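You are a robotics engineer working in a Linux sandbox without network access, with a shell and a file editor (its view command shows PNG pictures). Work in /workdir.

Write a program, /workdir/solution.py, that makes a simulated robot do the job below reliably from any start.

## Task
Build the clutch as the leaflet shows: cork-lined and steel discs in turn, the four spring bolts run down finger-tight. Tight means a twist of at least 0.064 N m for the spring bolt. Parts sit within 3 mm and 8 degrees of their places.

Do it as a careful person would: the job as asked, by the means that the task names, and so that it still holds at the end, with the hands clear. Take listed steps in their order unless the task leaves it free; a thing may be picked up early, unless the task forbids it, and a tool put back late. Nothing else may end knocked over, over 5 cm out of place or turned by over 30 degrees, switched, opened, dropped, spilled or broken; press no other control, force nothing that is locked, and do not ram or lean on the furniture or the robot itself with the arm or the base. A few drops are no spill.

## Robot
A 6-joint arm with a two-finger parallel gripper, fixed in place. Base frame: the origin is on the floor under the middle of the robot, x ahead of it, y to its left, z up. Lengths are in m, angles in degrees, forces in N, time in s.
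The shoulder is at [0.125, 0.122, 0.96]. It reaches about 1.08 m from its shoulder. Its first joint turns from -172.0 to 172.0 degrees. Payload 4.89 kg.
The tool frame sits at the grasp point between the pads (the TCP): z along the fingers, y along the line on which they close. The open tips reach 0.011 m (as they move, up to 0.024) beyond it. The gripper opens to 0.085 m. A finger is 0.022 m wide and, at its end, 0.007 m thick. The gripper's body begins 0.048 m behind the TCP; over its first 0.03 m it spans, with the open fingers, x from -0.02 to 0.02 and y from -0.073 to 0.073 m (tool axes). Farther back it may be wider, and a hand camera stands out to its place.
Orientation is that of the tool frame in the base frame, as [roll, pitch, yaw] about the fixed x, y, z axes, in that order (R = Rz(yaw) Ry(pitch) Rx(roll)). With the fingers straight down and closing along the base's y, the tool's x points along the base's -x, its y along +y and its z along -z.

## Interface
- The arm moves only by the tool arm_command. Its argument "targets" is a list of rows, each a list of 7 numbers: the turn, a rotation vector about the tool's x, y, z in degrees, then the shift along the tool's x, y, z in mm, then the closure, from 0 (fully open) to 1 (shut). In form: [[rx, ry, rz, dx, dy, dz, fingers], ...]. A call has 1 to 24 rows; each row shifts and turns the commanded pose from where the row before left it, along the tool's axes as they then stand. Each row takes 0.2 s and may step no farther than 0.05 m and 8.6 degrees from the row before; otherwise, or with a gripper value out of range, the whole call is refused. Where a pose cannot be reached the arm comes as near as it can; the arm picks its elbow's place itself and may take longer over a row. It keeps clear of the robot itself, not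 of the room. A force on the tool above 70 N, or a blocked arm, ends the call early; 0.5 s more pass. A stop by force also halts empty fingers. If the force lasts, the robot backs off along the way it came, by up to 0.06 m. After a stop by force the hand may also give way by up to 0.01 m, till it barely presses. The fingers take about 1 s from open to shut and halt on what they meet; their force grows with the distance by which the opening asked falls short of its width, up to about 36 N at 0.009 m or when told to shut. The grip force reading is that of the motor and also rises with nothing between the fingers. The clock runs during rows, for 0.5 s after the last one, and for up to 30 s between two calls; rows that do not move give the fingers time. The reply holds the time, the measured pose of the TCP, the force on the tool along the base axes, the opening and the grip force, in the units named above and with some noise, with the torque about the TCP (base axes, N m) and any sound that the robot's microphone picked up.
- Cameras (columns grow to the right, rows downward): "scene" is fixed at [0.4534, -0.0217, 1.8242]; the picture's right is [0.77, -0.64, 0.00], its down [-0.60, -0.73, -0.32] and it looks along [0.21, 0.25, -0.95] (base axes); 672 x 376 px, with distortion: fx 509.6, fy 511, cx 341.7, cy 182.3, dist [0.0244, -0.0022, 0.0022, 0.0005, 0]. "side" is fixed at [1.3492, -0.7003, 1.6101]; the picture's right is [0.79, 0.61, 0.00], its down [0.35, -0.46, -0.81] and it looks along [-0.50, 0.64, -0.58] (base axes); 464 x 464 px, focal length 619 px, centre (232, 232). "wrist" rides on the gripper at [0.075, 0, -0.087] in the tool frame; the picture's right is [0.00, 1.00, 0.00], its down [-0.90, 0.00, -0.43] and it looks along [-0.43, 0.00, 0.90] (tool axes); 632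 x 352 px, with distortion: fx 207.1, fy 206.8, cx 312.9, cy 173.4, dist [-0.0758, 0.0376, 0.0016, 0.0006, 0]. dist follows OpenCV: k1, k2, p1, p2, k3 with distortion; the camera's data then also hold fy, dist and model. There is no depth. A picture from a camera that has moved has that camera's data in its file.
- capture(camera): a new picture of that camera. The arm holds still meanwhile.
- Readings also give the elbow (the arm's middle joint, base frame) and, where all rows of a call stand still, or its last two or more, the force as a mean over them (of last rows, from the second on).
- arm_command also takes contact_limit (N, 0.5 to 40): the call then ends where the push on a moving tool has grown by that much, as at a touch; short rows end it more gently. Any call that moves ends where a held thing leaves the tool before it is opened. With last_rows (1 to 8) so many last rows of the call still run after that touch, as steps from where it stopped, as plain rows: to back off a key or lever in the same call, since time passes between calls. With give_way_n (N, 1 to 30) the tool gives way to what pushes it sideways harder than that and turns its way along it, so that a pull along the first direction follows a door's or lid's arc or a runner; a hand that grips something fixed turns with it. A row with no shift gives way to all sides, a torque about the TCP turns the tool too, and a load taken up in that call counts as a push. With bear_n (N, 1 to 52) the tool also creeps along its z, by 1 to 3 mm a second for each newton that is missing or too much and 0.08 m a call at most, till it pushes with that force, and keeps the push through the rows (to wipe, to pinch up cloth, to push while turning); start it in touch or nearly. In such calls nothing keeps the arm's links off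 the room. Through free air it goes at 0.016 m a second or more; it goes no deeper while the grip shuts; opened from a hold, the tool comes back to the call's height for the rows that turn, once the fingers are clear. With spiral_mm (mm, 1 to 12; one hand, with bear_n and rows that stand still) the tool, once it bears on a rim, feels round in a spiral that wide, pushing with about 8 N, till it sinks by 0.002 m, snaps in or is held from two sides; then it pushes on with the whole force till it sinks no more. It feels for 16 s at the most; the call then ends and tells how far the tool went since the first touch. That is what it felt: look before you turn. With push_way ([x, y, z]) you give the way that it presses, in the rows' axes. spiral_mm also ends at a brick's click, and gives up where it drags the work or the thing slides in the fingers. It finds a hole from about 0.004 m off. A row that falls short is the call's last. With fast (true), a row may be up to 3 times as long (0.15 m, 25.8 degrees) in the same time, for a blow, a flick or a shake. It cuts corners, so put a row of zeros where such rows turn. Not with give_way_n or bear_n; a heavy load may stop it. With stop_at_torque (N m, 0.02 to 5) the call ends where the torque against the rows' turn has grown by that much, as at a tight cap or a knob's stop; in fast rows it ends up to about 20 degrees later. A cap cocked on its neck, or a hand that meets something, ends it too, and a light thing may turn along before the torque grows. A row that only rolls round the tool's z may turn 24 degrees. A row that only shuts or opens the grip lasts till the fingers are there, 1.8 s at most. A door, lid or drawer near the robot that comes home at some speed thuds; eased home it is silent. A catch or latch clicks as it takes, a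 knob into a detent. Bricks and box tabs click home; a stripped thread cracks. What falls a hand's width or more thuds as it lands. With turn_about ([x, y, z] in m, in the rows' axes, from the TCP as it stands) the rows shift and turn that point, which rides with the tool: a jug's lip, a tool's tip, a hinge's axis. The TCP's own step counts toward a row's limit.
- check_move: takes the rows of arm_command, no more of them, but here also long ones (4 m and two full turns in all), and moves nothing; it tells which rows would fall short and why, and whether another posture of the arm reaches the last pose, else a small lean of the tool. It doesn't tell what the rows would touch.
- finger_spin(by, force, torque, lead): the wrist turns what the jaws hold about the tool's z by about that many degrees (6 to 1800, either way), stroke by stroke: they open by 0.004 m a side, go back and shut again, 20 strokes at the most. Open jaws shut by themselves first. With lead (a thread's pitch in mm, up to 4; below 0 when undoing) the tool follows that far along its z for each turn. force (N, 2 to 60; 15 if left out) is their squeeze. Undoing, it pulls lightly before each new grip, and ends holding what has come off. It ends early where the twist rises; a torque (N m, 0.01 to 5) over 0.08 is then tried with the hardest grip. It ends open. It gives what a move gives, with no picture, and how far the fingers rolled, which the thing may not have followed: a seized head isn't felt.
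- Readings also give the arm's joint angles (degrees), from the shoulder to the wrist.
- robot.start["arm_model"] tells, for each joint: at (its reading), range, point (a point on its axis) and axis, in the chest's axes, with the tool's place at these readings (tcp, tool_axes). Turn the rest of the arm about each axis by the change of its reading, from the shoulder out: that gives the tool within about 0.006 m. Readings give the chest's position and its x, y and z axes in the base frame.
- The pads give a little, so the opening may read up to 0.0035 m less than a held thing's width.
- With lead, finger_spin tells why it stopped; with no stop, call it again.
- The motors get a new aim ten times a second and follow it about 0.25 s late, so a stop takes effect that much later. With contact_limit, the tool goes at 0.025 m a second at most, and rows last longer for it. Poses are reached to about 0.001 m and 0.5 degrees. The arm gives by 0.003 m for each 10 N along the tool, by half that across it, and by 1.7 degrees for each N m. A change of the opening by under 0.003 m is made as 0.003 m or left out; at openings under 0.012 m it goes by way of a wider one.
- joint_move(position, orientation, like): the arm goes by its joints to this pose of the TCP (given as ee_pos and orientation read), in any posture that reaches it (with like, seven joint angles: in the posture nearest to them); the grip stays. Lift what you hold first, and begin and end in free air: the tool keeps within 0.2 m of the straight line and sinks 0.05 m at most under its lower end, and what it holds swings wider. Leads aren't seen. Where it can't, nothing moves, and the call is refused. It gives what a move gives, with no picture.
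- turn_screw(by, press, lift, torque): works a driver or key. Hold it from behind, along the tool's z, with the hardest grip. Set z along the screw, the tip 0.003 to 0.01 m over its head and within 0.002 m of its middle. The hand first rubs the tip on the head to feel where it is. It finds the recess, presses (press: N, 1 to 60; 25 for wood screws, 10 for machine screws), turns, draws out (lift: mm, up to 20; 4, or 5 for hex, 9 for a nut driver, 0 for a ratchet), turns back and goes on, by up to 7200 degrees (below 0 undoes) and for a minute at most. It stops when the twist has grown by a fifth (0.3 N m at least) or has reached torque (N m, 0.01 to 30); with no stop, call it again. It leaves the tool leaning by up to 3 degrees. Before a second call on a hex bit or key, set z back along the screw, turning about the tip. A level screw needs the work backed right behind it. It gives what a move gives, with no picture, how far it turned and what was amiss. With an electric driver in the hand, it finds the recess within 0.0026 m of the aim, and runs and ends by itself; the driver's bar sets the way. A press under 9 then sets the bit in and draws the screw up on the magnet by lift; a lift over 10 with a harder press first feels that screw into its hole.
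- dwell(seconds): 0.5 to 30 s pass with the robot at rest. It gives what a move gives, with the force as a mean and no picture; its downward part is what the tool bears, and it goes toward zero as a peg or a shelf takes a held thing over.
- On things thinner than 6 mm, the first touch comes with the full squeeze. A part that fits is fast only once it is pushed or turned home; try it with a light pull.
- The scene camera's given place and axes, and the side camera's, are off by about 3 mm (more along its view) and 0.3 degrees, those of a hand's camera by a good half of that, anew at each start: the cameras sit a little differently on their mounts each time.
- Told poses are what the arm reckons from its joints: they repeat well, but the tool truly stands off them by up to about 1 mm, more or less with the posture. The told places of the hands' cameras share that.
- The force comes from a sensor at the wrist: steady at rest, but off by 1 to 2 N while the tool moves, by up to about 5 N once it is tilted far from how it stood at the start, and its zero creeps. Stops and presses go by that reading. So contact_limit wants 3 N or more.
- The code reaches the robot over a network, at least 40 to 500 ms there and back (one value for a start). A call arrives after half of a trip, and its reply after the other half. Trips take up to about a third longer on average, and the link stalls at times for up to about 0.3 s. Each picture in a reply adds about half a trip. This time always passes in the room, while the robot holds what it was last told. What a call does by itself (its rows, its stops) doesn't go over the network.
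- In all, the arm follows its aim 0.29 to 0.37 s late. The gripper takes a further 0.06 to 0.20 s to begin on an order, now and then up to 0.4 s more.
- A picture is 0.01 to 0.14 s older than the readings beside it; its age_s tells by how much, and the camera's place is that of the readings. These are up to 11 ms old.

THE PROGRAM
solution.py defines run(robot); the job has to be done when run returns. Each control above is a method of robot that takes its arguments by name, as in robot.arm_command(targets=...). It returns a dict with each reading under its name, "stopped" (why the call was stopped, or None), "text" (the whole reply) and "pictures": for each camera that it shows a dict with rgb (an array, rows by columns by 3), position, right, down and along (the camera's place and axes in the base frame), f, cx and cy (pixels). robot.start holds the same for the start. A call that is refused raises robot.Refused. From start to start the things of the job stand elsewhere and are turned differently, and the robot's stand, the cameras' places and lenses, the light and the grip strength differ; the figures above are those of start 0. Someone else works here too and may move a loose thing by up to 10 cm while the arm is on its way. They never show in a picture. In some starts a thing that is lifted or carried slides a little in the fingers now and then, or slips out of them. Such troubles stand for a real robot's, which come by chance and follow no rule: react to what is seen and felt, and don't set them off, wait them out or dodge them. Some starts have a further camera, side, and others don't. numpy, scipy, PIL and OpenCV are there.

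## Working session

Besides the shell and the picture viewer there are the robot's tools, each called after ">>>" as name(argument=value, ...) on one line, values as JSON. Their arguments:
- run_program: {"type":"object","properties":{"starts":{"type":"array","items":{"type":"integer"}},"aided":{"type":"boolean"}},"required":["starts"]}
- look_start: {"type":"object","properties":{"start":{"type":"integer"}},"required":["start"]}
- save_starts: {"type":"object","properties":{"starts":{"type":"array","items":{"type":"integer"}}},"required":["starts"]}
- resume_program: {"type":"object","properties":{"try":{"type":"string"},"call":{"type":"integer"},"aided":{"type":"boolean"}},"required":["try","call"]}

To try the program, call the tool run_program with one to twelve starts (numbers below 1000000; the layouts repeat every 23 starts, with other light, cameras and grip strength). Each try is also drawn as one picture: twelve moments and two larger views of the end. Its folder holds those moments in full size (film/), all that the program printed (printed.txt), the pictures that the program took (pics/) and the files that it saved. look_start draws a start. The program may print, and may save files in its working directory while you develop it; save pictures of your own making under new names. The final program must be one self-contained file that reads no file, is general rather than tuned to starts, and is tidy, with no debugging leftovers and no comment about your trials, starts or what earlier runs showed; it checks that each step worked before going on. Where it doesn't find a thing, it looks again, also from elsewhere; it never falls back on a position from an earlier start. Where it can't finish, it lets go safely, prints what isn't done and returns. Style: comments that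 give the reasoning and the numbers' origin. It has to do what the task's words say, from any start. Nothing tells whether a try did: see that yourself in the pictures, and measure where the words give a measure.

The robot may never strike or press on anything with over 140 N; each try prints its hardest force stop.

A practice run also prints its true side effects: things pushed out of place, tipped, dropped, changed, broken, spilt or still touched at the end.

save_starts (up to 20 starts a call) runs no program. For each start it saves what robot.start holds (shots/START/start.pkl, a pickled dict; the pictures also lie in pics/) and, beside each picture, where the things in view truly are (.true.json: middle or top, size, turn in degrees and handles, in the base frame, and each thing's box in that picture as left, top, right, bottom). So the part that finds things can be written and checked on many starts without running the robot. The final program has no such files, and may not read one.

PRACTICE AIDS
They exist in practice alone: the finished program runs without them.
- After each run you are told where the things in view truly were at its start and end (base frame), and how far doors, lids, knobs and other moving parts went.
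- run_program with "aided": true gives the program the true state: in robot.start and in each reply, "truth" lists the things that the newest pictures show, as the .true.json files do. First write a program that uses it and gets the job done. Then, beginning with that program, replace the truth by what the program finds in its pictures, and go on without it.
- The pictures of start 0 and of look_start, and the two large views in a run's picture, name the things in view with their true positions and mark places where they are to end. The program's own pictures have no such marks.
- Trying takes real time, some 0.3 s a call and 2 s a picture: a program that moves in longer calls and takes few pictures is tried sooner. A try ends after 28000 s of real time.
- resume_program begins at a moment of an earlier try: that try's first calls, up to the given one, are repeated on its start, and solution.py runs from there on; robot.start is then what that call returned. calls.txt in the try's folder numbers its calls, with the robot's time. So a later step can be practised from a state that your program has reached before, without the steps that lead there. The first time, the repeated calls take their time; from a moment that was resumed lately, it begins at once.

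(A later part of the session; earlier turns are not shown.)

>>> run_program(starts=[66,67,68,69,70,71,72,73,74,75,76,77], aided=false)

```text
start 66: the program ran to its end; ended at 1978 s after 727 calls; force stops 0; side effects: none; picture: runs/049_start66/film.png
truly, at the start (base frame, m): cork-lined disc middle [0.392, 0.675, 0.819], turned 45.0 degrees; steel disc middle [0.499, 0.569, 0.818], turned 135.0 degrees; cork-lined disc middle [0.414, 0.654, 0.819], turned 45.0 degrees; steel disc middle [0.52, 0.548, 0.818], turned 135.0 degrees; cork-lined disc middle [0.435, 0.633, 0.819], turned 45.0 degrees; steel disc middle [0.541, 0.527, 0.818], turned 135.0 degrees; cork-lined disc middle [0.456, 0.612, 0.819], turned 45.0 degrees; steel disc middle [0.562, 0.506, 0.818], turned -45.0 degrees; cork-lined disc middle [0.477, 0.59, 0.819], turned 45.0 degrees; push piece middle [0.804, 0.468, 0.765], turned -174.0 degrees; release bearing middle [0.833, 0.385, 0.754], turned -103.0 degrees; pressure plate middle [0.885, 0.233, 0.76], turned 77.0 degrees; clutch spring middle [0.619, 0.262, 0.763], turned 158.0 degrees; clutch spring middle [0.584, 0.289, 0.763], turned 87.0 degrees; clutch spring middle [0.876, -0.008, 0.763], turned -157.0 degrees; clutch spring middle [0.555, 0.381, 0.763], turned 170.0 degrees
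truly, at the end (base frame, m): 
The clutch is built and its four bolts are tight.

start 67: the program ran to its end; ended at 2098 s after 712 calls; force stops 0; side effects: none; picture: runs/049_start67/film.png
truly, at the start (base frame, m): cork-lined disc middle [0.392, 0.605, 0.819], turned 45.0 degrees; steel disc middle [0.499, 0.498, 0.818], turned 135.0 degrees; cork-lined disc middle [0.414, 0.583, 0.819], turned 45.0 degrees; steel disc middle [0.52, 0.477, 0.818], turned 135.0 degrees; cork-lined disc middle [0.435, 0.562, 0.819], turned 45.0 degrees; steel disc middle [0.541, 0.456, 0.818], turned 135.0 degrees; cork-lined disc middle [0.456, 0.541, 0.819], turned 45.0 degrees; steel disc middle [0.562, 0.435, 0.818], turned -45.0 degrees; cork-lined disc middle [0.477, 0.52, 0.819], turned 45.0 degrees; push piece middle [0.92, 0.146, 0.765], turned 82.0 degrees; release bearing middle [0.872, 0.23, 0.754], turned 15.0 degrees; pressure plate middle [1.041, 0.305, 0.76], turned 164.0 degrees; clutch spring middle [1.066, 0.123, 0.763], turned 16.0 degrees; clutch spring middle [0.546, 0.289, 0.763], turned -23.0 degrees; clutch spring middle [0.96, 0.037, 0.763], turned 18.0 degrees; clutch spring middle [0.719, 0.184, 0.763], turned -8.0 degrees
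truly, at the end (base frame, m): 
The clutch is built and its four bolts are tight.

start 68: the program ran to its end; ended at 2439 s after 863 calls; force stops 0; side effects: none; picture: runs/049_start68/film.png
truly, at the start (base frame, m): cork-lined disc middle [0.392, 0.534, 0.819], turned 45.0 degrees; steel disc middle [0.499, 0.428, 0.818], turned 135.0 degrees; cork-lined disc middle [0.414, 0.513, 0.819], turned 45.0 degrees; steel disc middle [0.52, 0.406, 0.818], turned 135.0 degrees; cork-lined disc middle [0.435, 0.491, 0.819], turned 45.0 degrees; steel disc middle [0.541, 0.385, 0.818], turned 135.0 degrees; cork-lined disc middle [0.456, 0.47, 0.819], turned 45.0 degrees; steel disc middle [0.562, 0.364, 0.818], turned -45.0 degrees; cork-lined disc middle [0.477, 0.449, 0.819], turned 45.0 degrees; push piece middle [1.015, 0.126, 0.765], turned -40.0 degrees; release bearing middle [0.963, 0.008, 0.754], turned -126.0 degrees; pressure plate middle [0.813, 0.083, 0.76], turned -87.0 degrees; clutch spring middle [0.586, 0.155, 0.763], turned 151.0 degrees; clutch spring middle [0.546, 0.216, 0.763], turned 118.0 degrees; clutch spring middle [1.045, 0.038, 0.763], turned 62.0 degrees; clutch spring middle [0.66, 0.139, 0.763], turned 111.0 degrees
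truly, at the end (base frame, m): cork-lined disc middle [0.682, 0.273, 0.786], turned 90.0 degrees; steel disc middle [0.682, 0.272, 0.804], turned 105.0 degrees; cork-lined disc middle [0.683, 0.272, 0.791], turned 90.0 degrees; steel disc middle [0.683, 0.272, 0.799], turned 106.0 degrees; cork-lined disc middle [0.682, 0.272, 0.796], turned 90.0 degrees; steel disc middle [0.683, 0.273, 0.793], turned 104.0 degrees; cork-lined disc middle [0.683, 0.272, 0.801], turned 90.0 degrees; steel disc middle [0.682, 0.272, 0.788], turned 105.0 degrees; cork-lined disc middle [0.682, 0.272, 0.806], turned -90.0 degrees; push piece middle [0.682, 0.272, 0.805], turned 84.0 degrees; release bearing middle [0.683, 0.272, 0.813], turned -96.0 degrees; pressure plate middle [0.683, 0.272, 0.818], turned -45.0 degrees; clutch spring middle [0.71, 0.272, 0.826], turned 91.0 degrees; clutch spring middle [0.655, 0.272, 0.826], turned 43.0 degrees; clutch spring middle [0.682, 0.3, 0.826], turned 120.0 degrees; clutch spring middle [0.682, 0.244, 0.826], turned 141.0 degrees
The clutch is built and its four bolts are tight.

start 69: the program ran to its end; ended at 2020 s after 692 calls; force stops 0; side effects: none; picture: runs/049_start69/film.png
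truly, at the start (base frame, m): cork-lined disc middle [0.392, 0.463, 0.819], turned 45.0 degrees; steel disc middle [0.499, 0.357, 0.818], turned 135.0 degrees; cork-lined disc middle [0.414, 0.442, 0.819], turned 45.0 degrees; steel disc middle [0.52, 0.336, 0.818], turned 135.0 degrees; cork-lined disc middle [0.435, 0.421, 0.819], turned 45.0 degrees; steel disc middle [0.541, 0.315, 0.818], turned 135.0 degrees; cork-lined disc middle [0.456, 0.4, 0.819], turned 45.0 degrees; steel disc middle [0.562, 0.294, 0.818], turned -45.0 degrees; cork-lined disc middle [0.477, 0.378, 0.819], turned 45.0 degrees; push piece middle [0.927, -0.165, 0.765], turned 24.0 degrees; release bearing middle [0.869, -0.216, 0.754], turned 91.0 degrees; pressure plate middle [0.851, 0.079, 0.76], turned -44.0 degrees; clutch spring middle [0.921, 0.137, 0.763], turned 102.0 degrees; clutch spring middle [0.887, -0.118, 0.763], turned -145.0 degrees; clutch spring middle [0.518, 0.161, 0.763], turned 2.0 degrees; clutch spring middle [0.983, -0.128, 0.763], turned -7.0 degrees
truly, at the end (base frame, m): 
The clutch is built and its four bolts are tight.

start 70: the program ran to its end; ended at 2096 s after 760 calls; force stops 0; side effects: none; picture: runs/049_start70/film.png
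truly, at the start (base frame, m): cork-lined disc middle [0.428, 0.499, 0.819], turned 45.0 degrees; steel disc middle [0.534, 0.392, 0.818], turned 135.0 degrees; cork-lined disc middle [0.449, 0.477, 0.819], turned 45.0 degrees; steel disc middle [0.555, 0.371, 0.818], turned 135.0 degrees; cork-lined disc middle [0.47, 0.456, 0.819], turned 45.0 degrees; steel disc middle [0.576, 0.35, 0.818], turned 135.0 degrees; cork-lined disc middle [0.491, 0.435, 0.819], turned 45.0 degrees; steel disc middle [0.597, 0.329, 0.818], turned -45.0 degrees; cork-lined disc middle [0.513, 0.414, 0.819], turned 45.0 degrees; push piece middle [0.928, -0.133, 0.765], turned -14.0 degrees; release bearing middle [0.878, 0.191, 0.754], turned 70.0 degrees; pressure plate middle [0.928, 0.101, 0.76], turned -37.0 degrees; clutch spring middle [0.629, 0.11, 0.763], turned 142.0 degrees; clutch spring middle [1.067, 0.113, 0.763], turned -43.0 degrees; clutch spring middle [0.701, 0.1, 0.763], turned -44.0 degrees; clutch spring middle [0.748, -0.019, 0.763], turned 109.0 degrees
truly, at the end (base frame, m): 
The clutch is built and its four bolts are tight.

start 71: the program ran to its end; ended at 2359 s after 757 calls; force stops 1, the hardest at 70 N; side effects: none; picture: runs/049_start71/film.png
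truly, at the start (base frame, m): cork-lined disc middle [0.817, -0.11, 0.819], turned -45.0 degrees; steel disc middle [0.711, -0.216, 0.818], turned 45.0 degrees; cork-lined disc middle [0.795, -0.131, 0.819], turned -45.0 degrees; steel disc middle [0.689, -0.237, 0.818], turned 45.0 degrees; cork-lined disc middle [0.774, -0.152, 0.819], turned -45.0 degrees; steel disc middle [0.668, -0.258, 0.818], turned 45.0 degrees; cork-lined disc middle [0.753, -0.173, 0.819], turned -45.0 degrees; steel disc middle [0.647, -0.279, 0.818], turned -135.0 degrees; cork-lined disc middle [0.732, -0.194, 0.819], turned -45.0 degrees; push piece middle [0.48, -0.745, 0.765], turned -115.0 degrees; release bearing middle [0.449, -0.311, 0.754], turned -101.0 degrees; pressure plate middle [0.394, -0.549, 0.76], turned 23.0 degrees; clutch spring middle [0.277, -0.459, 0.763], turned -169.0 degrees; clutch spring middle [0.381, -0.751, 0.763], turned -118.0 degrees; clutch spring middle [0.386, -0.347, 0.763], turned 95.0 degrees; clutch spring middle [0.142, -0.563, 0.763], turned -161.0 degrees
truly, at the end (base frame, m): cork-lined disc middle [0.555, -0.399, 0.786], turned 90.0 degrees; steel disc middle [0.555, -0.399, 0.804], turned 45.0 degrees; cork-lined disc middle [0.555, -0.4, 0.791], turned 90.0 degrees; steel disc middle [0.555, -0.4, 0.799], turned 45.0 degrees; cork-lined disc middle [0.555, -0.399, 0.796], turned 90.0 degrees; steel disc middle [0.555, -0.4, 0.793], turned 46.0 degrees; cork-lined disc middle [0.555, -0.399, 0.801], turned 90.0 degrees; steel disc middle [0.555, -0.399, 0.788], turned 14.0 degrees; cork-lined disc middle [0.555, -0.399, 0.806], turned 90.0 degrees; push piece middle [0.555, -0.399, 0.805], turned -69.0 degrees; release bearing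 middle [0.555, -0.4, 0.813], turned -71.0 degrees; pressure plate middle [0.555, -0.4, 0.818], turned 45.0 degrees; clutch spring middle [0.583, -0.4, 0.826], turned -154.0 degrees; clutch spring middle [0.528, -0.399, 0.826], turned -85.0 degrees; clutch spring middle [0.555, -0.371, 0.826], turned -175.0 degrees; clutch spring middle [0.555, -0.428, 0.826], turned 169.0 degrees
The clutch is built and its four bolts are tight.

start 72: the program ran to its end; ended at 2164 s after 692 calls; force stops 0; side effects: none; picture: runs/049_start72/film.png
truly, at the start (base frame, m): cork-lined disc middle [0.392, 0.534, 0.819], turned 45.0 degrees; steel disc middle [0.499, 0.428, 0.818], turned 135.0 degrees; cork-lined disc middle [0.414, 0.513, 0.819], turned 45.0 degrees; steel disc middle [0.52, 0.406, 0.818], turned 135.0 degrees; cork-lined disc middle [0.435, 0.491, 0.819], turned 45.0 degrees; steel disc middle [0.541, 0.385, 0.818], turned 135.0 degrees; cork-lined disc middle [0.456, 0.47, 0.819], turned 45.0 degrees; steel disc middle [0.562, 0.364, 0.818], turned -45.0 degrees; cork-lined disc middle [0.477, 0.449, 0.819], turned 45.0 degrees; push piece middle [0.951, 0.131, 0.765], turned 33.0 degrees; release bearing middle [0.54, 0.227, 0.754], turned -77.0 degrees; pressure plate middle [0.824, 0.201, 0.76], turned 82.0 degrees; clutch spring middle [0.564, 0.153, 0.763], turned 49.0 degrees; clutch spring middle [1.041, 0.109, 0.763], turned 46.0 degrees; clutch spring middle [0.771, 0.1, 0.763], turned 70.0 degrees; clutch spring middle [0.669, 0.108, 0.763], turned -133.0 degrees
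truly, at the end (base frame, m): 
The clutch is built and its four bolts are tight.

start 73: the program ran to its end; ended at 2087 s after 679 calls; force stops 0; side effects: none; picture: runs/049_start73/film.png
truly, at the start (base frame, m): cork-lined disc middle [0.392, 0.463, 0.819], turned 45.0 degrees; steel disc middle [0.499, 0.357, 0.818], turned 135.0 degrees; cork-lined disc middle [0.414, 0.442, 0.819], turned 45.0 degrees; steel disc middle [0.52, 0.336, 0.818], turned 135.0 degrees; cork-lined disc middle [0.435, 0.421, 0.819], turned 45.0 degrees; steel disc middle [0.541, 0.315, 0.818], turned 135.0 degrees; cork-lined disc middle [0.456, 0.4, 0.819], turned 45.0 degrees; steel disc middle [0.562, 0.294, 0.818], turned -45.0 degrees; cork-lined disc middle [0.477, 0.378, 0.819], turned 45.0 degrees; push piece middle [0.913, -0.134, 0.765], turned -91.0 degrees; release bearing middle [0.887, -0.172, 0.754], turned -30.0 degrees; pressure plate middle [0.875, 0.097, 0.76], turned -3.0 degrees; clutch spring middle [0.776, -0.041, 0.763], turned -149.0 degrees; clutch spring middle [0.495, 0.222, 0.763], turned -160.0 degrees; clutch spring middle [0.831, -0.033, 0.763], turned -75.0 degrees; clutch spring middle [1.067, 0.113, 0.763], turned -101.0 degrees
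truly, at the end (base frame, m): 
The clutch is built and its four bolts are tight.

start 74: the program ran to its end; ended at 2247 s after 728 calls; force stops 0; side effects: none; picture: runs/049_start74/film.png
truly, at the start (base frame, m): cork-lined disc middle [0.392, 0.605, 0.819], turned 45.0 degrees; steel disc middle [0.499, 0.498, 0.818], turned 135.0 degrees; cork-lined disc middle [0.414, 0.583, 0.819], turned 45.0 degrees; steel disc middle [0.52, 0.477, 0.818], turned 135.0 degrees; cork-lined disc middle [0.435, 0.562, 0.819], turned 45.0 degrees; steel disc middle [0.541, 0.456, 0.818], turned 135.0 degrees; cork-lined disc middle [0.456, 0.541, 0.819], turned 45.0 degrees; steel disc middle [0.562, 0.435, 0.818], turned -45.0 degrees; cork-lined disc middle [0.477, 0.52, 0.819], turned 45.0 degrees; push piece middle [0.865, 0.275, 0.765], turned -136.0 degrees; release bearing middle [0.73, 0.451, 0.754], turned -164.0 degrees; pressure plate middle [0.824, 0.174, 0.76], turned 135.0 degrees; clutch spring middle [0.864, -0.062, 0.763], turned -16.0 degrees; clutch spring middle [0.581, 0.237, 0.763], turned 117.0 degrees; clutch spring middle [1.048, 0.172, 0.763], turned 56.0 degrees; clutch spring middle [0.664, 0.16, 0.763], turned 75.0 degrees
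truly, at the end (base frame, m): 
The clutch is built and its four bolts are tight.

start 75: the program ran to its end; ended at 1942 s after 677 calls; force stops 0; side effects: none; picture: runs/049_start75/film.png
truly, at the start (base frame, m): cork-lined disc middle [0.817, 0.032, 0.819], turned -45.0 degrees; steel disc middle [0.711, -0.075, 0.818], turned 45.0 degrees; cork-lined disc middle [0.795, 0.01, 0.819], turned -45.0 degrees; steel disc middle [0.689, -0.096, 0.818], turned 45.0 degrees; cork-lined disc middle [0.774, -0.011, 0.819], turned -45.0 degrees; steel disc middle [0.668, -0.117, 0.818], turned 45.0 degrees; cork-lined disc middle [0.753, -0.032, 0.819], turned -45.0 degrees; steel disc middle [0.647, -0.138, 0.818], turned -135.0 degrees; cork-lined disc middle [0.732, -0.053, 0.819], turned -45.0 degrees; push piece middle [0.358, -0.328, 0.765], turned -141.0 degrees; release bearing middle [0.381, -0.402, 0.754], turned 104.0 degrees; pressure plate middle [0.476, -0.453, 0.76], turned 49.0 degrees; clutch spring middle [0.619, -0.016, 0.763], turned 50.0 degrees; clutch spring middle [0.527, -0.124, 0.763], turned -159.0 degrees; clutch spring middle [0.282, -0.289, 0.763], turned 85.0 degrees; clutch spring middle [0.24, -0.345, 0.763], turned 84.0 degrees
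truly, at the end (base frame, m): cork-lined disc middle [0.555, -0.258, 0.786], turned 90.0 degrees; steel disc middle [0.555, -0.258, 0.804], turned 75.0 degrees; cork-lined disc middle [0.555, -0.259, 0.791], turned 90.0 degrees; steel disc middle [0.555, -0.258, 0.799], turned 76.0 degrees; cork-lined disc middle [0.555, -0.259, 0.796], turned 90.0 degrees; steel disc middle [0.555, -0.259, 0.793], turned 44.0 degrees; cork-lined disc middle [0.555, -0.259, 0.801], turned 90.0 degrees; steel disc middle [0.555, -0.258, 0.788], turned 43.0 degrees; cork-lined disc middle [0.555, -0.258, 0.806], turned -135.0 degrees; push piece middle [0.555, -0.258, 0.805], turned -111.0 degrees; release bearing middle [0.555, -0.259, 0.814], turned 149.0 degrees; pressure plate middle [0.555, -0.258, 0.818], turned 45.0 degrees; clutch spring middle [0.556, -0.287, 0.826], turned 96.0 degrees; clutch spring middle [0.527, -0.258, 0.826], turned 170.0 degrees; clutch spring middle [0.584, -0.258, 0.826], turned 40.0 degrees; clutch spring middle [0.555, -0.23, 0.826], turned 174.0 degrees
The clutch is built and its four bolts are tight.

start 76: the program ran to its end; ended at 1142 s after 595 calls; force stops 0; side effects: none; picture: runs/049_start76/film.png
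truly, at the start (base frame, m): cork-lined disc middle [0.463, 0.463, 0.819], turned 45.0 degrees; steel disc middle [0.569, 0.357, 0.818], turned 135.0 degrees; cork-lined disc middle [0.484, 0.442, 0.819], turned 45.0 degrees; steel disc middle [0.591, 0.336, 0.818], turned 135.0 degrees; cork-lined disc middle [0.506, 0.421, 0.819], turned 45.0 degrees; steel disc middle [0.612, 0.315, 0.818], turned 135.0 degrees; cork-lined disc middle [0.527, 0.4, 0.819], turned 45.0 degrees; steel disc middle [0.633, 0.294, 0.818], turned -45.0 degrees; cork-lined disc middle [0.548, 0.378, 0.819], turned 45.0 degrees; push piece middle [0.849, -0.031, 0.765], turned 53.0 degrees; release bearing middle [0.841, -0.104, 0.754], turned 158.0 degrees; pressure plate middle [0.902, 0.102, 0.76], turned -144.0 degrees; clutch spring middle [1.081, 0.053, 0.763], turned -100.0 degrees; clutch spring middle [0.696, 0.038, 0.763], turned -147.0 degrees; clutch spring middle [0.893, -0.046, 0.763], turned 39.0 degrees; clutch spring middle [1.011, -0.102, 0.763], turned 75.0 degrees
truly, at the end (base frame, m): 
Stopped, because the push piece will not go into its place. Not done: the push piece, the release bearing, the pressure plate, spring 1, spring 2, spring 3, spring 4, spring bolt 1, spring bolt 2, spring bolt 3, spring bolt 4.

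start 77: the program ran to its end; ended at 2160 s after 691 calls; force stops 0; side effects: none; picture: runs/049_start77/film.png
truly, at the start (base frame, m): cork-lined disc middle [0.286, 0.569, 0.819], turned 45.0 degrees; steel disc middle [0.393, 0.463, 0.818], turned 135.0 degrees; cork-lined disc middle [0.308, 0.548, 0.819], turned 45.0 degrees; steel disc middle [0.414, 0.442, 0.818], turned 135.0 degrees; cork-lined disc middle [0.329, 0.527, 0.819], turned 45.0 degrees; steel disc middle [0.435, 0.421, 0.818], turned 135.0 degrees; cork-lined disc middle [0.35, 0.506, 0.819], turned 45.0 degrees; steel disc middle [0.456, 0.4, 0.818], turned -45.0 degrees; cork-lined disc middle [0.371, 0.484, 0.819], turned 45.0 degrees; push piece middle [0.665, 0.012, 0.765], turned 100.0 degrees; release bearing middle [0.813, -0.022, 0.754], turned -38.0 degrees; pressure plate middle [0.764, 0.151, 0.76], turned 37.0 degrees; clutch spring middle [0.719, 0.054, 0.763], turned 174.0 degrees; clutch spring middle [0.822, 0.285, 0.763], turned -43.0 degrees; clutch spring middle [0.737, 0.366, 0.763], turned 152.0 degrees; clutch spring middle [0.907, 0.033, 0.763], turned 94.0 degrees
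truly, at the end (base frame, m): 
The clutch is built and its four bolts are tight.
```

View /workdir/runs/049_start76/film.png

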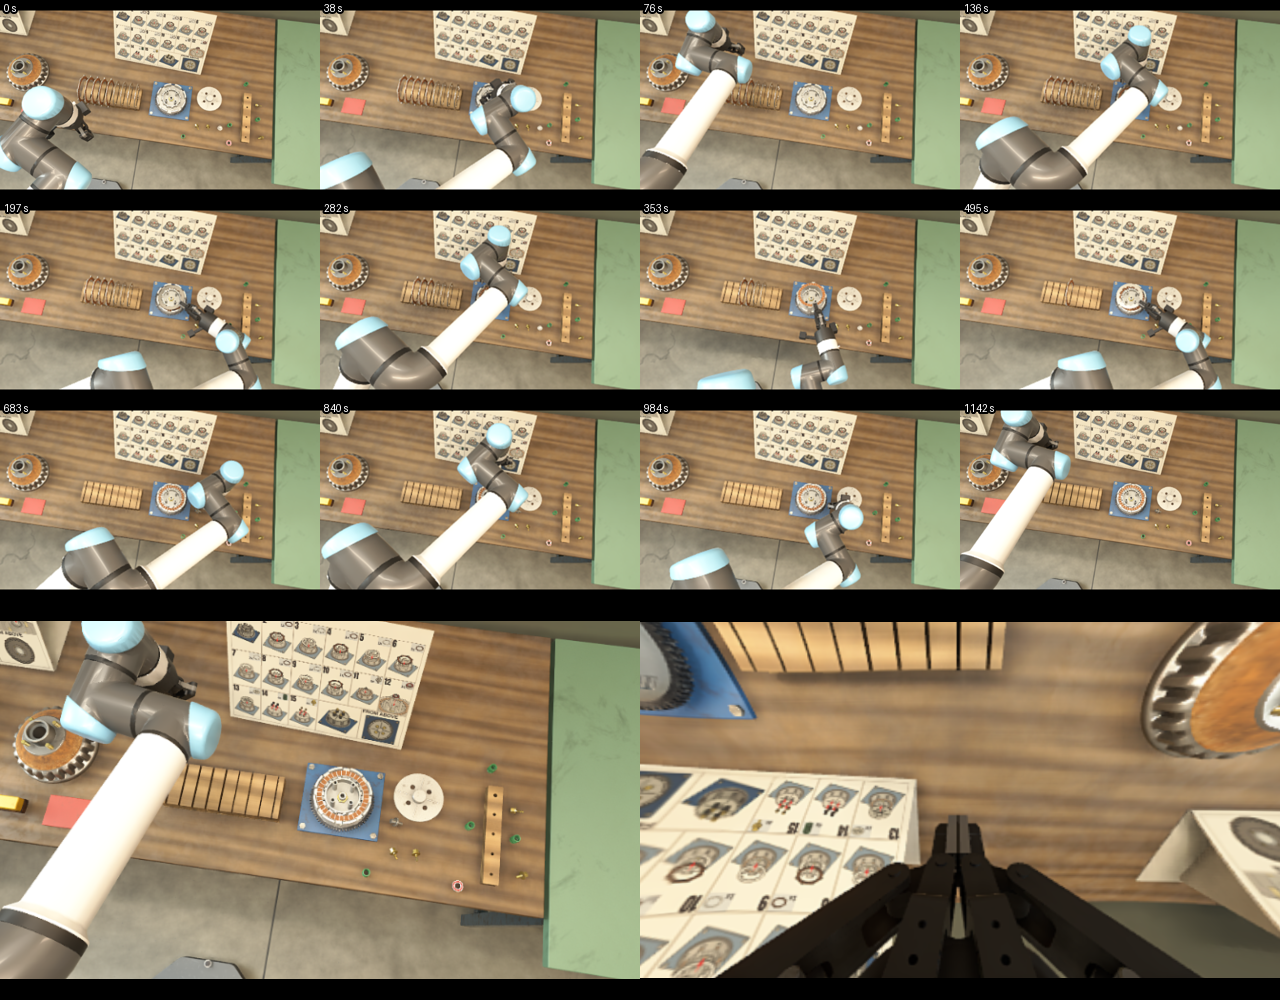

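```bash
cd /workdir; cp solution.py dev/final_049.py.txt; ls runs/049_start76 | head; ls runs/049_start76/pics | tail -8; tail -60 runs/049_start76/calls.txt | cut -c1-200; grep -n -i "force" runs/049_start71/calls.txt | head
```

```text
calls.txt
film
film.png
pics
printed.txt
solution.py
641_wrist.json
641_wrist.png
643_wrist.json
643_wrist.png
645_wrist.json
645_wrist.png
647_wrist.json
647_wrist.png
536 1047.3 s capture
537 1049.4 s arm_command
538 1049.5 s capture
539 1051.5 s arm_command
540 1051.6 s capture
541 1053.7 s arm_command
542 1053.8 s capture
543 1060.0 s arm_command
544 1060.2 s capture
545 1063.3 s arm_command
546 1063.4 s capture
547 1067.5 s arm_command
548 1067.6 s capture
549 1072.5 s arm_command
550 1072.6 s capture
551 1077.8 s arm_command
552 1077.9 s capture
553 1080.0 s arm_command
554 1080.1 s capture
555 1082.1 s arm_command
556 1082.2 s capture
557 1084.3 s arm_command
558 1084.4 s capture
559 1086.6 s arm_command
560 1086.7 s capture
561 1089.2 s arm_command
562 1089.3 s capture
563 1091.3 s arm_command
564 1091.5 s capture
565 1093.5 s arm_command
566 1093.6 s capture
567 1095.7 s arm_command
568 1095.7 s capture
569 1102.0 s arm_command
570 1102.1 s capture
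571 1105.2 s arm_command
572 1105.3 s capture
573 1109.4 s arm_command
574 1109.4 s capture
575 1114.4 s arm_command
576 1114.4 s capture
577 1119.7 s arm_command
578 1119.8 s capture
579 1121.8 s arm_command
580 1121.9 s capture
581 1124.0 s arm_command
582 1124.1 s capture
583 1126.1 s arm_command
584 1126.3 s capture
585 1128.6 s arm_command
586 1128.7 s capture
587 1131.3 s arm_command
588 1131.4 s capture
589 1133.5 s arm_command
590 1133.5 s capture
591 1135.6 s arm_command
592 1135.7 s capture
593 1137.8 s arm_command
594 1137.9 s capture
595 1141.8 s arm_command
```

```bash
cd /workdir/dev; cat s9_zfit.py
```

```text
# ---------------------------------------------------------------- fitting the small parts
# Heights of the parts' lower ends once they are fitted, from the sizes of what they rest on.

PIECE_SEAT = SHAFT_TOP - PUSH_PIECE.stem
BEARING_SEAT = PIECE_SEAT + PUSH_PIECE.steps[1, 1]
PLATE_SEAT = seat_height(len(PACK) - 1) + CORK.thickness / 2
SPRING_SEAT = PLATE_SEAT + PLATE.steps[0, 1]
BOLT_START, BOLT_SEAT, BOLT_PITCH = POST_TOP - 2.5 * MM, POST_TOP - 8 * MM, 1 * MM  # its thread takes 2.5 mm in
TWIST = 0.11  # N m: finger-tight, and well over the 0.064 asked for in spite of the sensor's noise


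class Fitter(DiscLayer):
    """Fits the push piece, the bearing, the plate, the springs and the bolts."""

    @staticmethod
    def turned_every_way(pose, part):
        return [pose @ turn(UP, yaw) for yaw in range(0, 360, part.period or 15)]

    def stands(self, part, near):
        """Frames in which the part can stand: with its stem in a hole of the block, or on the bare bench."""
        if not part.stem:
            return [level(spot) for spot in self.free_spots(part, near)[:4]]
        holes = apply(self.block, BLOCK_HOLES[[2, 1, 3] if part is BOLT else [4, 0]])
        return [level(hole - part.stem * UP) for hole in holes]

    def confirm_stand(self, part, stand):
        """The stand as measured from above, or None if its hole is not there or not of the stem's size."""
        if not part.stem:
            return stand
        hole = apply(stand, (0, 0, part.stem))
        view = self.look(hole, 0.15, self.toward_robot(hole), 3, leeway=180)
        if view is None:
            return None
        fits = [find_bore(view, hole, 5 * MM, radius=radius, rim=8 * MM) for radius in (2.75 * MM, 3.75 * MM)]
        (point, match), (_, other) = fits if part is BOLT else fits[::-1]
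        if DEBUG: DEBUG('hole', np.round([match, other], 2))
        return level(point - part.stem * UP) if match > max(other, 0.8) else None

    def park(self, stand):
        """Stands the held part there and returns it; what will not stand there is laid on the bench."""
        part = self.held.part
        if stand is None or not self.insert(self.turned_every_way(stand, part), part.stem):
            self.put_down()
            return None
        self.let_go()
        self.loose.append(Thing(part, stand))
        return self.loose[-1]

    def stand_up(self, thing):
        """Stands a lying part up; returns it if it stands. One that cannot be taken by its head is laid out first."""
        part, tried = thing.part, False
        for stand in self.stands(part, thing.middle):
            seats = self.turned_every_way(stand, part)
            grasp = self.roomiest(self.head_grasps(thing), thing, lambda tool: self.can_place(thing, tool, seats, part.stem))
            if grasp is not None:
                stand, tried = self.confirm_stand(part, stand), True
                if stand is not None:
                    return self.park(stand) if self.take(thing, *grasp) else None
        if tried:
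            self.block = find_block(self.overview(), self.kit)[0]
        else:
            self.bring_out(thing)
        return None

    def sees_on(self, part, seat):
        """Whether two slanting pictures show the part on this seat."""
        middle, front = part.middle(seat), azimuth(-self.kit[:3, 1])
        self.arm.open_to(FULL_OPENING)
        views = [view for side in (-45, 45) if (view := self.look(middle, 0.16, front + side, 30, leeway=45))]
        if not views:
            return False
        images = [part.images(view, self.kit) for view in views]
        pose, match = part.fit(views, images, level(seat[:3, 3], azimuth(seat[:3, 0])), np.eye(4), 2 * MM, 2.0, count=48, rounds=5)
        if DEBUG: DEBUG('sees', part.name, round(float(match), 2), round(sideways(pose, seat) * 1000, 1)); self.note(part)
        return match > 0.3 and sideways(pose, seat) < 2.5 * MM

    def bring_to(self, part, seat, depth):
        """Brings a part of this kind to its seat; tells whether the fingers now hold it there."""
        seats = self.turned_every_way(seat, part)
        thing = self.find(part)
        if thing.misses % 3 == 2:  # laid down anew, it may be easier to take
            self.haul(thing)
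            return False
        thing = thing if thing.upright else self.stand_up(thing)
        if thing is None:
            return False
        grasp = self.roomiest(self.head_grasps(thing), thing, lambda tool: self.can_place(thing, tool, seats, depth))
        if grasp is None:
            self.haul(thing)
        elif self.take(thing, *grasp):
            if self.insert(seats, depth):
                return True
            stands = (self.confirm_stand(part, stand) for stand in self.stands(part, thing.middle))
            self.park(next((stand for stand in stands if stand is not None), None))
        return False

    def fit(self, part, place, height, depth, finish=None):
        """Fits one part: sets it on at this height, going in by `depth`, and then has `finish` drive it home."""
        seat = self.kit @ shift(*place[:2], height)
        for _ in range(12):
            try:
                done = self.bring_to(part, seat, depth)
                if done:
                    self.let_go() if part is not BOLT else self.forget_load()
            except Lost:
                if DEBUG: DEBUG('LOST', self.arm.reply['time'], (apply(inverse(self.kit), self.arm.pose[:3, 3]) * 1000).round())
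                over_seat = sideways(self.arm.pose @ self.held.pose, seat) < 5 * MM
                self.recover()
                self.loose.append(Thing(part, self.taken.pose))  # most often it drops back to where it was
                done = over_seat and self.sees_on(part, seat)
                self.loose = self.loose[:-1] if done else self.loose
            except Balked:
                done = False
                self.withdraw()
            home = (finish(seat) if finish else seat) if done else None
            if home is not None:
                self.fitted.append(Thing(part, home))
                self.wanted[part] -= 1
                if DEBUG: self.sees_on(part, home)
                return
        raise GiveUp(f"the {part.name} will not go into its place")

    def press_bearing(self, seat):
        """The bearing is a push fit: two fingertips astride the pin press it home, the arm's give setting the force."""
        arm, opening = self.arm, 14 * MM
        tools = [pads_at(self.kit @ level((0, 0, BEARING_SEAT + BEARING.length), yaw), opening) for yaw in range(0, 360, 90)]
        arm.open_to(opening)
        home = self.travel_above(self.by_ease(tools, opening, 0.0, []), 18 * MM, 5 * MM)
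        above = moved(home, 18 * MM * UP)
        arm.settle(above, lambda pose: sideways(pose, home), 0.4 * MM)
        rest = arm.force[2]
        arm.line(moved(home, -3 * MM * UP), step=3 * MM, contact_limit=4)
        for _ in range(14):  # 2.5 mm more is some 7 N more
            short, force = (arm.pose - home)[2, 3], arm.force[2] - rest
            if force > (30 if short < 1.5 * MM else 55) or arm.send([moved(arm.aim, -2.5 * MM * UP)] * 2):
                break
        if DEBUG: DEBUG('pressed', round(short * 1000, 1), round(force))
        arm.line(moved(above, 0.015 * UP), step=8 * MM)
        if short > 2.5 * MM:
            raise GiveUp("the release bearing will not go home")
        return self.kit @ shift(z=BEARING_SEAT) if short > -3 * MM else None

    def head_height(self, over):
        """Feels with the shut fingertips how far the bolt under this tool pose stands above its seat."""
        arm = self.arm
        tight = pads_at(level((*over[:2, 3], self.bench + BOLT_SEAT + BOLT.length), azimuth(arm.aim[:3, 0])), 0)
        arm.line(moved(tight, 16 * MM * UP), step=8 * MM)
        arm.open_to(0)
        arm.line(moved(tight, -5 * MM * UP), step=1.5 * MM, contact_limit=4)
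        proud = (arm.pose - tight)[2, 3]
        arm.line(moved(tight, 16 * MM * UP), step=8 * MM)
        return proud

    def run_down(self, seat):
        """Spins the bolt down till the twist rises, and feels whether its head is down as well."""
        arm, proud = self.arm, BOLT_START - BOLT_SEAT
        tight = seat @ shift(z=-proud)
        tools = [pads_at(pose @ shift(z=BOLT.grip + 0.5 * MM), BOLT.width) for pose in self.turned_every_way(tight, BOLT)]
        tool = next(self.by_ease(tools, BOLT.width, 0.0), moved(arm.aim, -proud * UP))
        for _ in range(3):
            stops = 0
            for _ in range(6):
                if arm.width > BOLT.width + 3 * MM or arm.width < 5 * MM:
                    arm.open_to(BOLT.width + 8 * MM)
                    self.approach_head(moved(tool, proud * UP))
                reply = arm.read(self.robot.finger_spin(by=1800, torque=TWIST, lead=BOLT_PITCH / MM))
                arm.anchor()
                arm.closure = 1 - arm.width / FULL_OPENING
                proud = max(proud - BOLT_PITCH * reply["fingers rolled"] / 360, 0)
                stops += "twist" in (reply["stopped"] or "")
                if DEBUG: DEBUG(' spin', reply["fingers rolled"], round((arm.pose - tool)[2, 3] * 1000, 1), arm.width, reply["stopped"])
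                if stops == 2:  # a second try at the same twist shows that the first stop was no passing jerk
                    break
            arm.line(moved(arm.aim, 0.016 * UP), step=8 * MM)
            proud = self.head_height(tool)
            if DEBUG: DEBUG(' head', round(proud * 1000, 1))
            if proud < -3.5 * MM:
                return None
            if stops == 2 and proud < 2 * MM:
                return tight
        raise GiveUp("a spring bolt will not run down")

    def approach_head(self, tool):
        """Rolls the wrist back by the way that its range allows, and lowers the open fingers round the head."""
        arm = self.arm
        arm.glide(self.swing(arm.aim, moved(tool, (arm.aim - tool)[2, 3] * UP)) or [])
        arm.line(tool, step=3 * MM, contact_limit=5)
```

```bash
cd /workdir/dev; cat show.py; sed -n 255,460p ../runs/049_start76/calls.txt | grep -v capture | awk '{printf "%s:%s:%s ", $1,$2,substr($4,1,5)}'; echo; ls ../runs/049_start76/pics | grep png | tr '\n' ' ' | cut -c1-6000
```

```text
import sys,pickle,cv2,numpy as np
def load(f): return pickle.load(open(f,'rb'))
if __name__=='__main__':
    out=sys.argv[1]; sc=float(sys.argv[2]); cols=int(sys.argv[3]); ims=[]
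    for f in sys.argv[4:]:
        crop=None
        if ':' in f: f,c=f.split(':'); crop=list(map(int,c.split(',')))
        im=load(f)['rgb'][:,:,::-1] if f.endswith('pkl') else cv2.imread(f)
        if crop: im=im[crop[1]:crop[3],crop[0]:crop[2]]
        im=cv2.resize(im,None,fx=sc,fy=sc,interpolation=cv2.INTER_CUBIC if sc>1 else cv2.INTER_AREA)
        cv2.putText(im,f.split('/')[-1],(3,14),0,0.5,(0,255,255),1); ims.append(im)
    h=max(i.shape[0] for i in ims); w=max(i.shape[1] for i in ims)
    ims=[cv2.copyMakeBorder(i,0,h-i.shape[0],0,w-i.shape[1],0) for i in ims]
    while len(ims)%cols: ims.append(ims[0]*0)
    cv2.imwrite(out,np.vstack([np.hstack(ims[i:i+cols]) for i in range(0,len(ims),cols)]))
255:575.9:arm_c 256:576.8:arm_c 257:580.2:arm_c 258:581.3:arm_c 259:583.5:arm_c 260:584.6:arm_c 261:586.5:arm_c 262:591.6:arm_c 264:595.6:arm_c 266:598.8:arm_c 268:603.0:arm_c 270:606.2:arm_c 271:608.0:arm_c 272:609.1:arm_c 274:611.4:arm_c 275:612.8:arm_c 276:614.3:arm_c 277:617.0:arm_c 278:619.7:arm_c 279:622.6:arm_c 281:625.7:arm_c 283:630.0:arm_c 285:634.2:arm_c 287:637.4:arm_c 289:641.5:arm_c 291:647.6:arm_c 293:649.8:arm_c 295:651.9:arm_c 297:654.0:arm_c 299:656.4:arm_c 301:659.1:arm_c 303:661.2:arm_c 305:663.4:arm_c 307:665.5:arm_c 309:682.5:arm_c 311:685.7:arm_c 313:689.9:arm_c 315:695.0:arm_c 317:700.3:arm_c 319:702.6:arm_c 321:704.8:arm_c 323:706.9:arm_c 325:709.3:arm_c 327:711.9:arm_c 329:714.0:arm_c 331:716.1:arm_c 333:718.5:arm_c 335:725.0:arm_c 337:728.1:arm_c 339:732.3:arm_c 341:737.4:arm_c 343:742.7:arm_c 345:744.9:arm_c 347:747.0:arm_c 349:749.1:arm_c 351:751.5:arm_c 353:754.0:arm_c 355:756.4:arm_c 357:758.5:arm_c 359:760.6:arm_c 361:767.1:arm_c 363:770.3:arm_c 365:774.5:arm_c 367:779.5:arm_c 369:784.8:arm_c 371:786.9:arm_c 373:789.2:arm_c 375:791.4:arm_c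 377:793.7:arm_c 379:796.4:arm_c 381:798.7:arm_c 383:801.0:arm_c 385:803.1:arm_c 387:809.4:arm_c 389:812.5:arm_c 391:816.7:arm_c 393:821.4:arm_c 395:826.7:arm_c 397:828.8:arm_c 399:831.0:arm_c 401:833.1:arm_c 403:835.4:arm_c 405:838.2:arm_c 407:840.3:arm_c 409:842.5:arm_c 411:844.6:arm_c 413:851.0:arm_c 415:854.1:arm_c 417:858.3:arm_c 419:863.4:arm_c 421:868.7:arm_c 423:870.8:arm_c 425:873.0:arm_c 427:875.1:arm_c 429:877.5:arm_c 431:880.4:arm_c 433:882.5:arm_c 435:884.6:arm_c 437:886.8:arm_c 439:892.8:arm_c 441:895.9:arm_c 443:900.1:arm_c 445:905.1:arm_c 447:910.4:arm_c 449:912.5:arm_c 451:914.6:arm_c 453:916.8:arm_c 455:919.1:arm_c 457:921.8:arm_c 459:924.0:arm_c 
000_scene.png 000_side.png 000_wrist.png 003_scene.png 004_wrist.png 005_side.png 008_wrist.png 009_scene.png 011_wrist.png 014_wrist.png 018_wrist.png 020_wrist.png 023_wrist.png 025_wrist.png 027_wrist.png 030_wrist.png 032_wrist.png 035_wrist.png 038_wrist.png 040_wrist.png 042_wrist.png 045_wrist.png 047_wrist.png 050_wrist.png 052_wrist.png 054_wrist.png 057_wrist.png 060_wrist.png 062_wrist.png 081_wrist.png 083_wrist.png 093_wrist.png 096_wrist.png 098_wrist.png 121_wrist.png 123_wrist.png 125_wrist.png 147_wrist.png 149_wrist.png 158_wrist.png 160_wrist.png 162_wrist.png 178_wrist.png 180_wrist.png 182_wrist.png 201_wrist.png 204_wrist.png 206_wrist.png 221_wrist.png 223_wrist.png 226_wrist.png 242_wrist.png 244_wrist.png 246_wrist.png 265_wrist.png 267_wrist.png 274_wrist.png 276_wrist.png 284_wrist.png 287_wrist.png 289_wrist.png 304_wrist.png 306_wrist.png 308_wrist.png 310_wrist.png 314_wrist.png 322_wrist.png 324_wrist.png 326_wrist.png 328_wrist.png 330_wrist.png 332_wrist.png 335_wrist.png 337_wrist.png 339_wrist.png 341_wrist.png 343_wrist.png 345_wrist.png 347_wrist.png 349_wrist.png 351_wrist.png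 354_wrist.png 356_wrist.png 358_wrist.png 360_wrist.png 362_wrist.png 364_wrist.png 366_wrist.png 368_wrist.png 370_wrist.png 372_wrist.png 374_wrist.png 376_wrist.png 379_wrist.png 381_wrist.png 383_wrist.png 385_wrist.png 387_wrist.png 389_wrist.png 391_wrist.png 393_wrist.png 395_wrist.png 397_wrist.png 399_wrist.png 402_wrist.png 404_wrist.png 406_wrist.png 408_wrist.png 410_wrist.png 412_wrist.png 414_wrist.png 416_wrist.png 418_wrist.png 420_wrist.png 422_wrist.png 424_wrist.png 427_wrist.png 429_wrist.png 431_wrist.png 433_wrist.png 435_wrist.png 437_wrist.png 439_wrist.png 441_wrist.png 443_wrist.png 445_wrist.png 447_wrist.png 449_wrist.png 451_wrist.png 453_wrist.png 456_wrist.png 458_wrist.png 460_wrist.png 462_wrist.png 464_wrist.png 466_wrist.png 468_wrist.png 470_wrist.png 472_wrist.png 474_wrist.png 476_wrist.png 478_wrist.png 480_wrist.png 482_wrist.png 485_wrist.png 487_wrist.png 489_wrist.png 491_wrist.png 493_wrist.png 495_wrist.png 497_wrist.png 499_wrist.png 501_wrist.png 503_wrist.png 505_wrist.png 507_wrist.png 509_wrist.png 511_wrist.png 513_wrist.png 516_wrist.png 518_wrist.png 520_wrist.png 522_wrist.png 524_wrist.png 526_wrist.png 528_wrist.png 530_wrist.png 532_wrist.png 534_wrist.png 536_wrist.png 538_wrist.png 540_wrist.png 542_wrist.png 544_wrist.png 546_wrist.png 549_wrist.png 551_wrist.png 553_wrist.png 555_wrist.png 557_wrist.png 559_wrist.png 561_wrist.png 563_wrist.png 565_wrist.png 567_wrist.png 569_wrist.png 571_wrist.png 573_wrist.png 575_wrist.png 578_wrist.png 580_wrist.png 582_wrist.png 584_wrist.png 586_wrist.png 588_wrist.png 590_wrist.png 592_wrist.png 594_wrist.png 596_wrist.png 598_wrist.png 600_wrist.png 602_wrist.png 604_wrist.png 606_wrist.png 608_wrist.png 610_wrist.png 612_wrist.png 614_wrist.png 617_wrist.png 619_wrist.png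 621_wrist.png 623_wrist.png 625_wrist.png 627_wrist.png 629_wrist.png 631_wrist.png 633_wrist.png 635_wrist.png 637_wrist.png 639_wrist.png 641_wrist.png 643_wrist.png 645_wrist.png 647_wrist.png 
```

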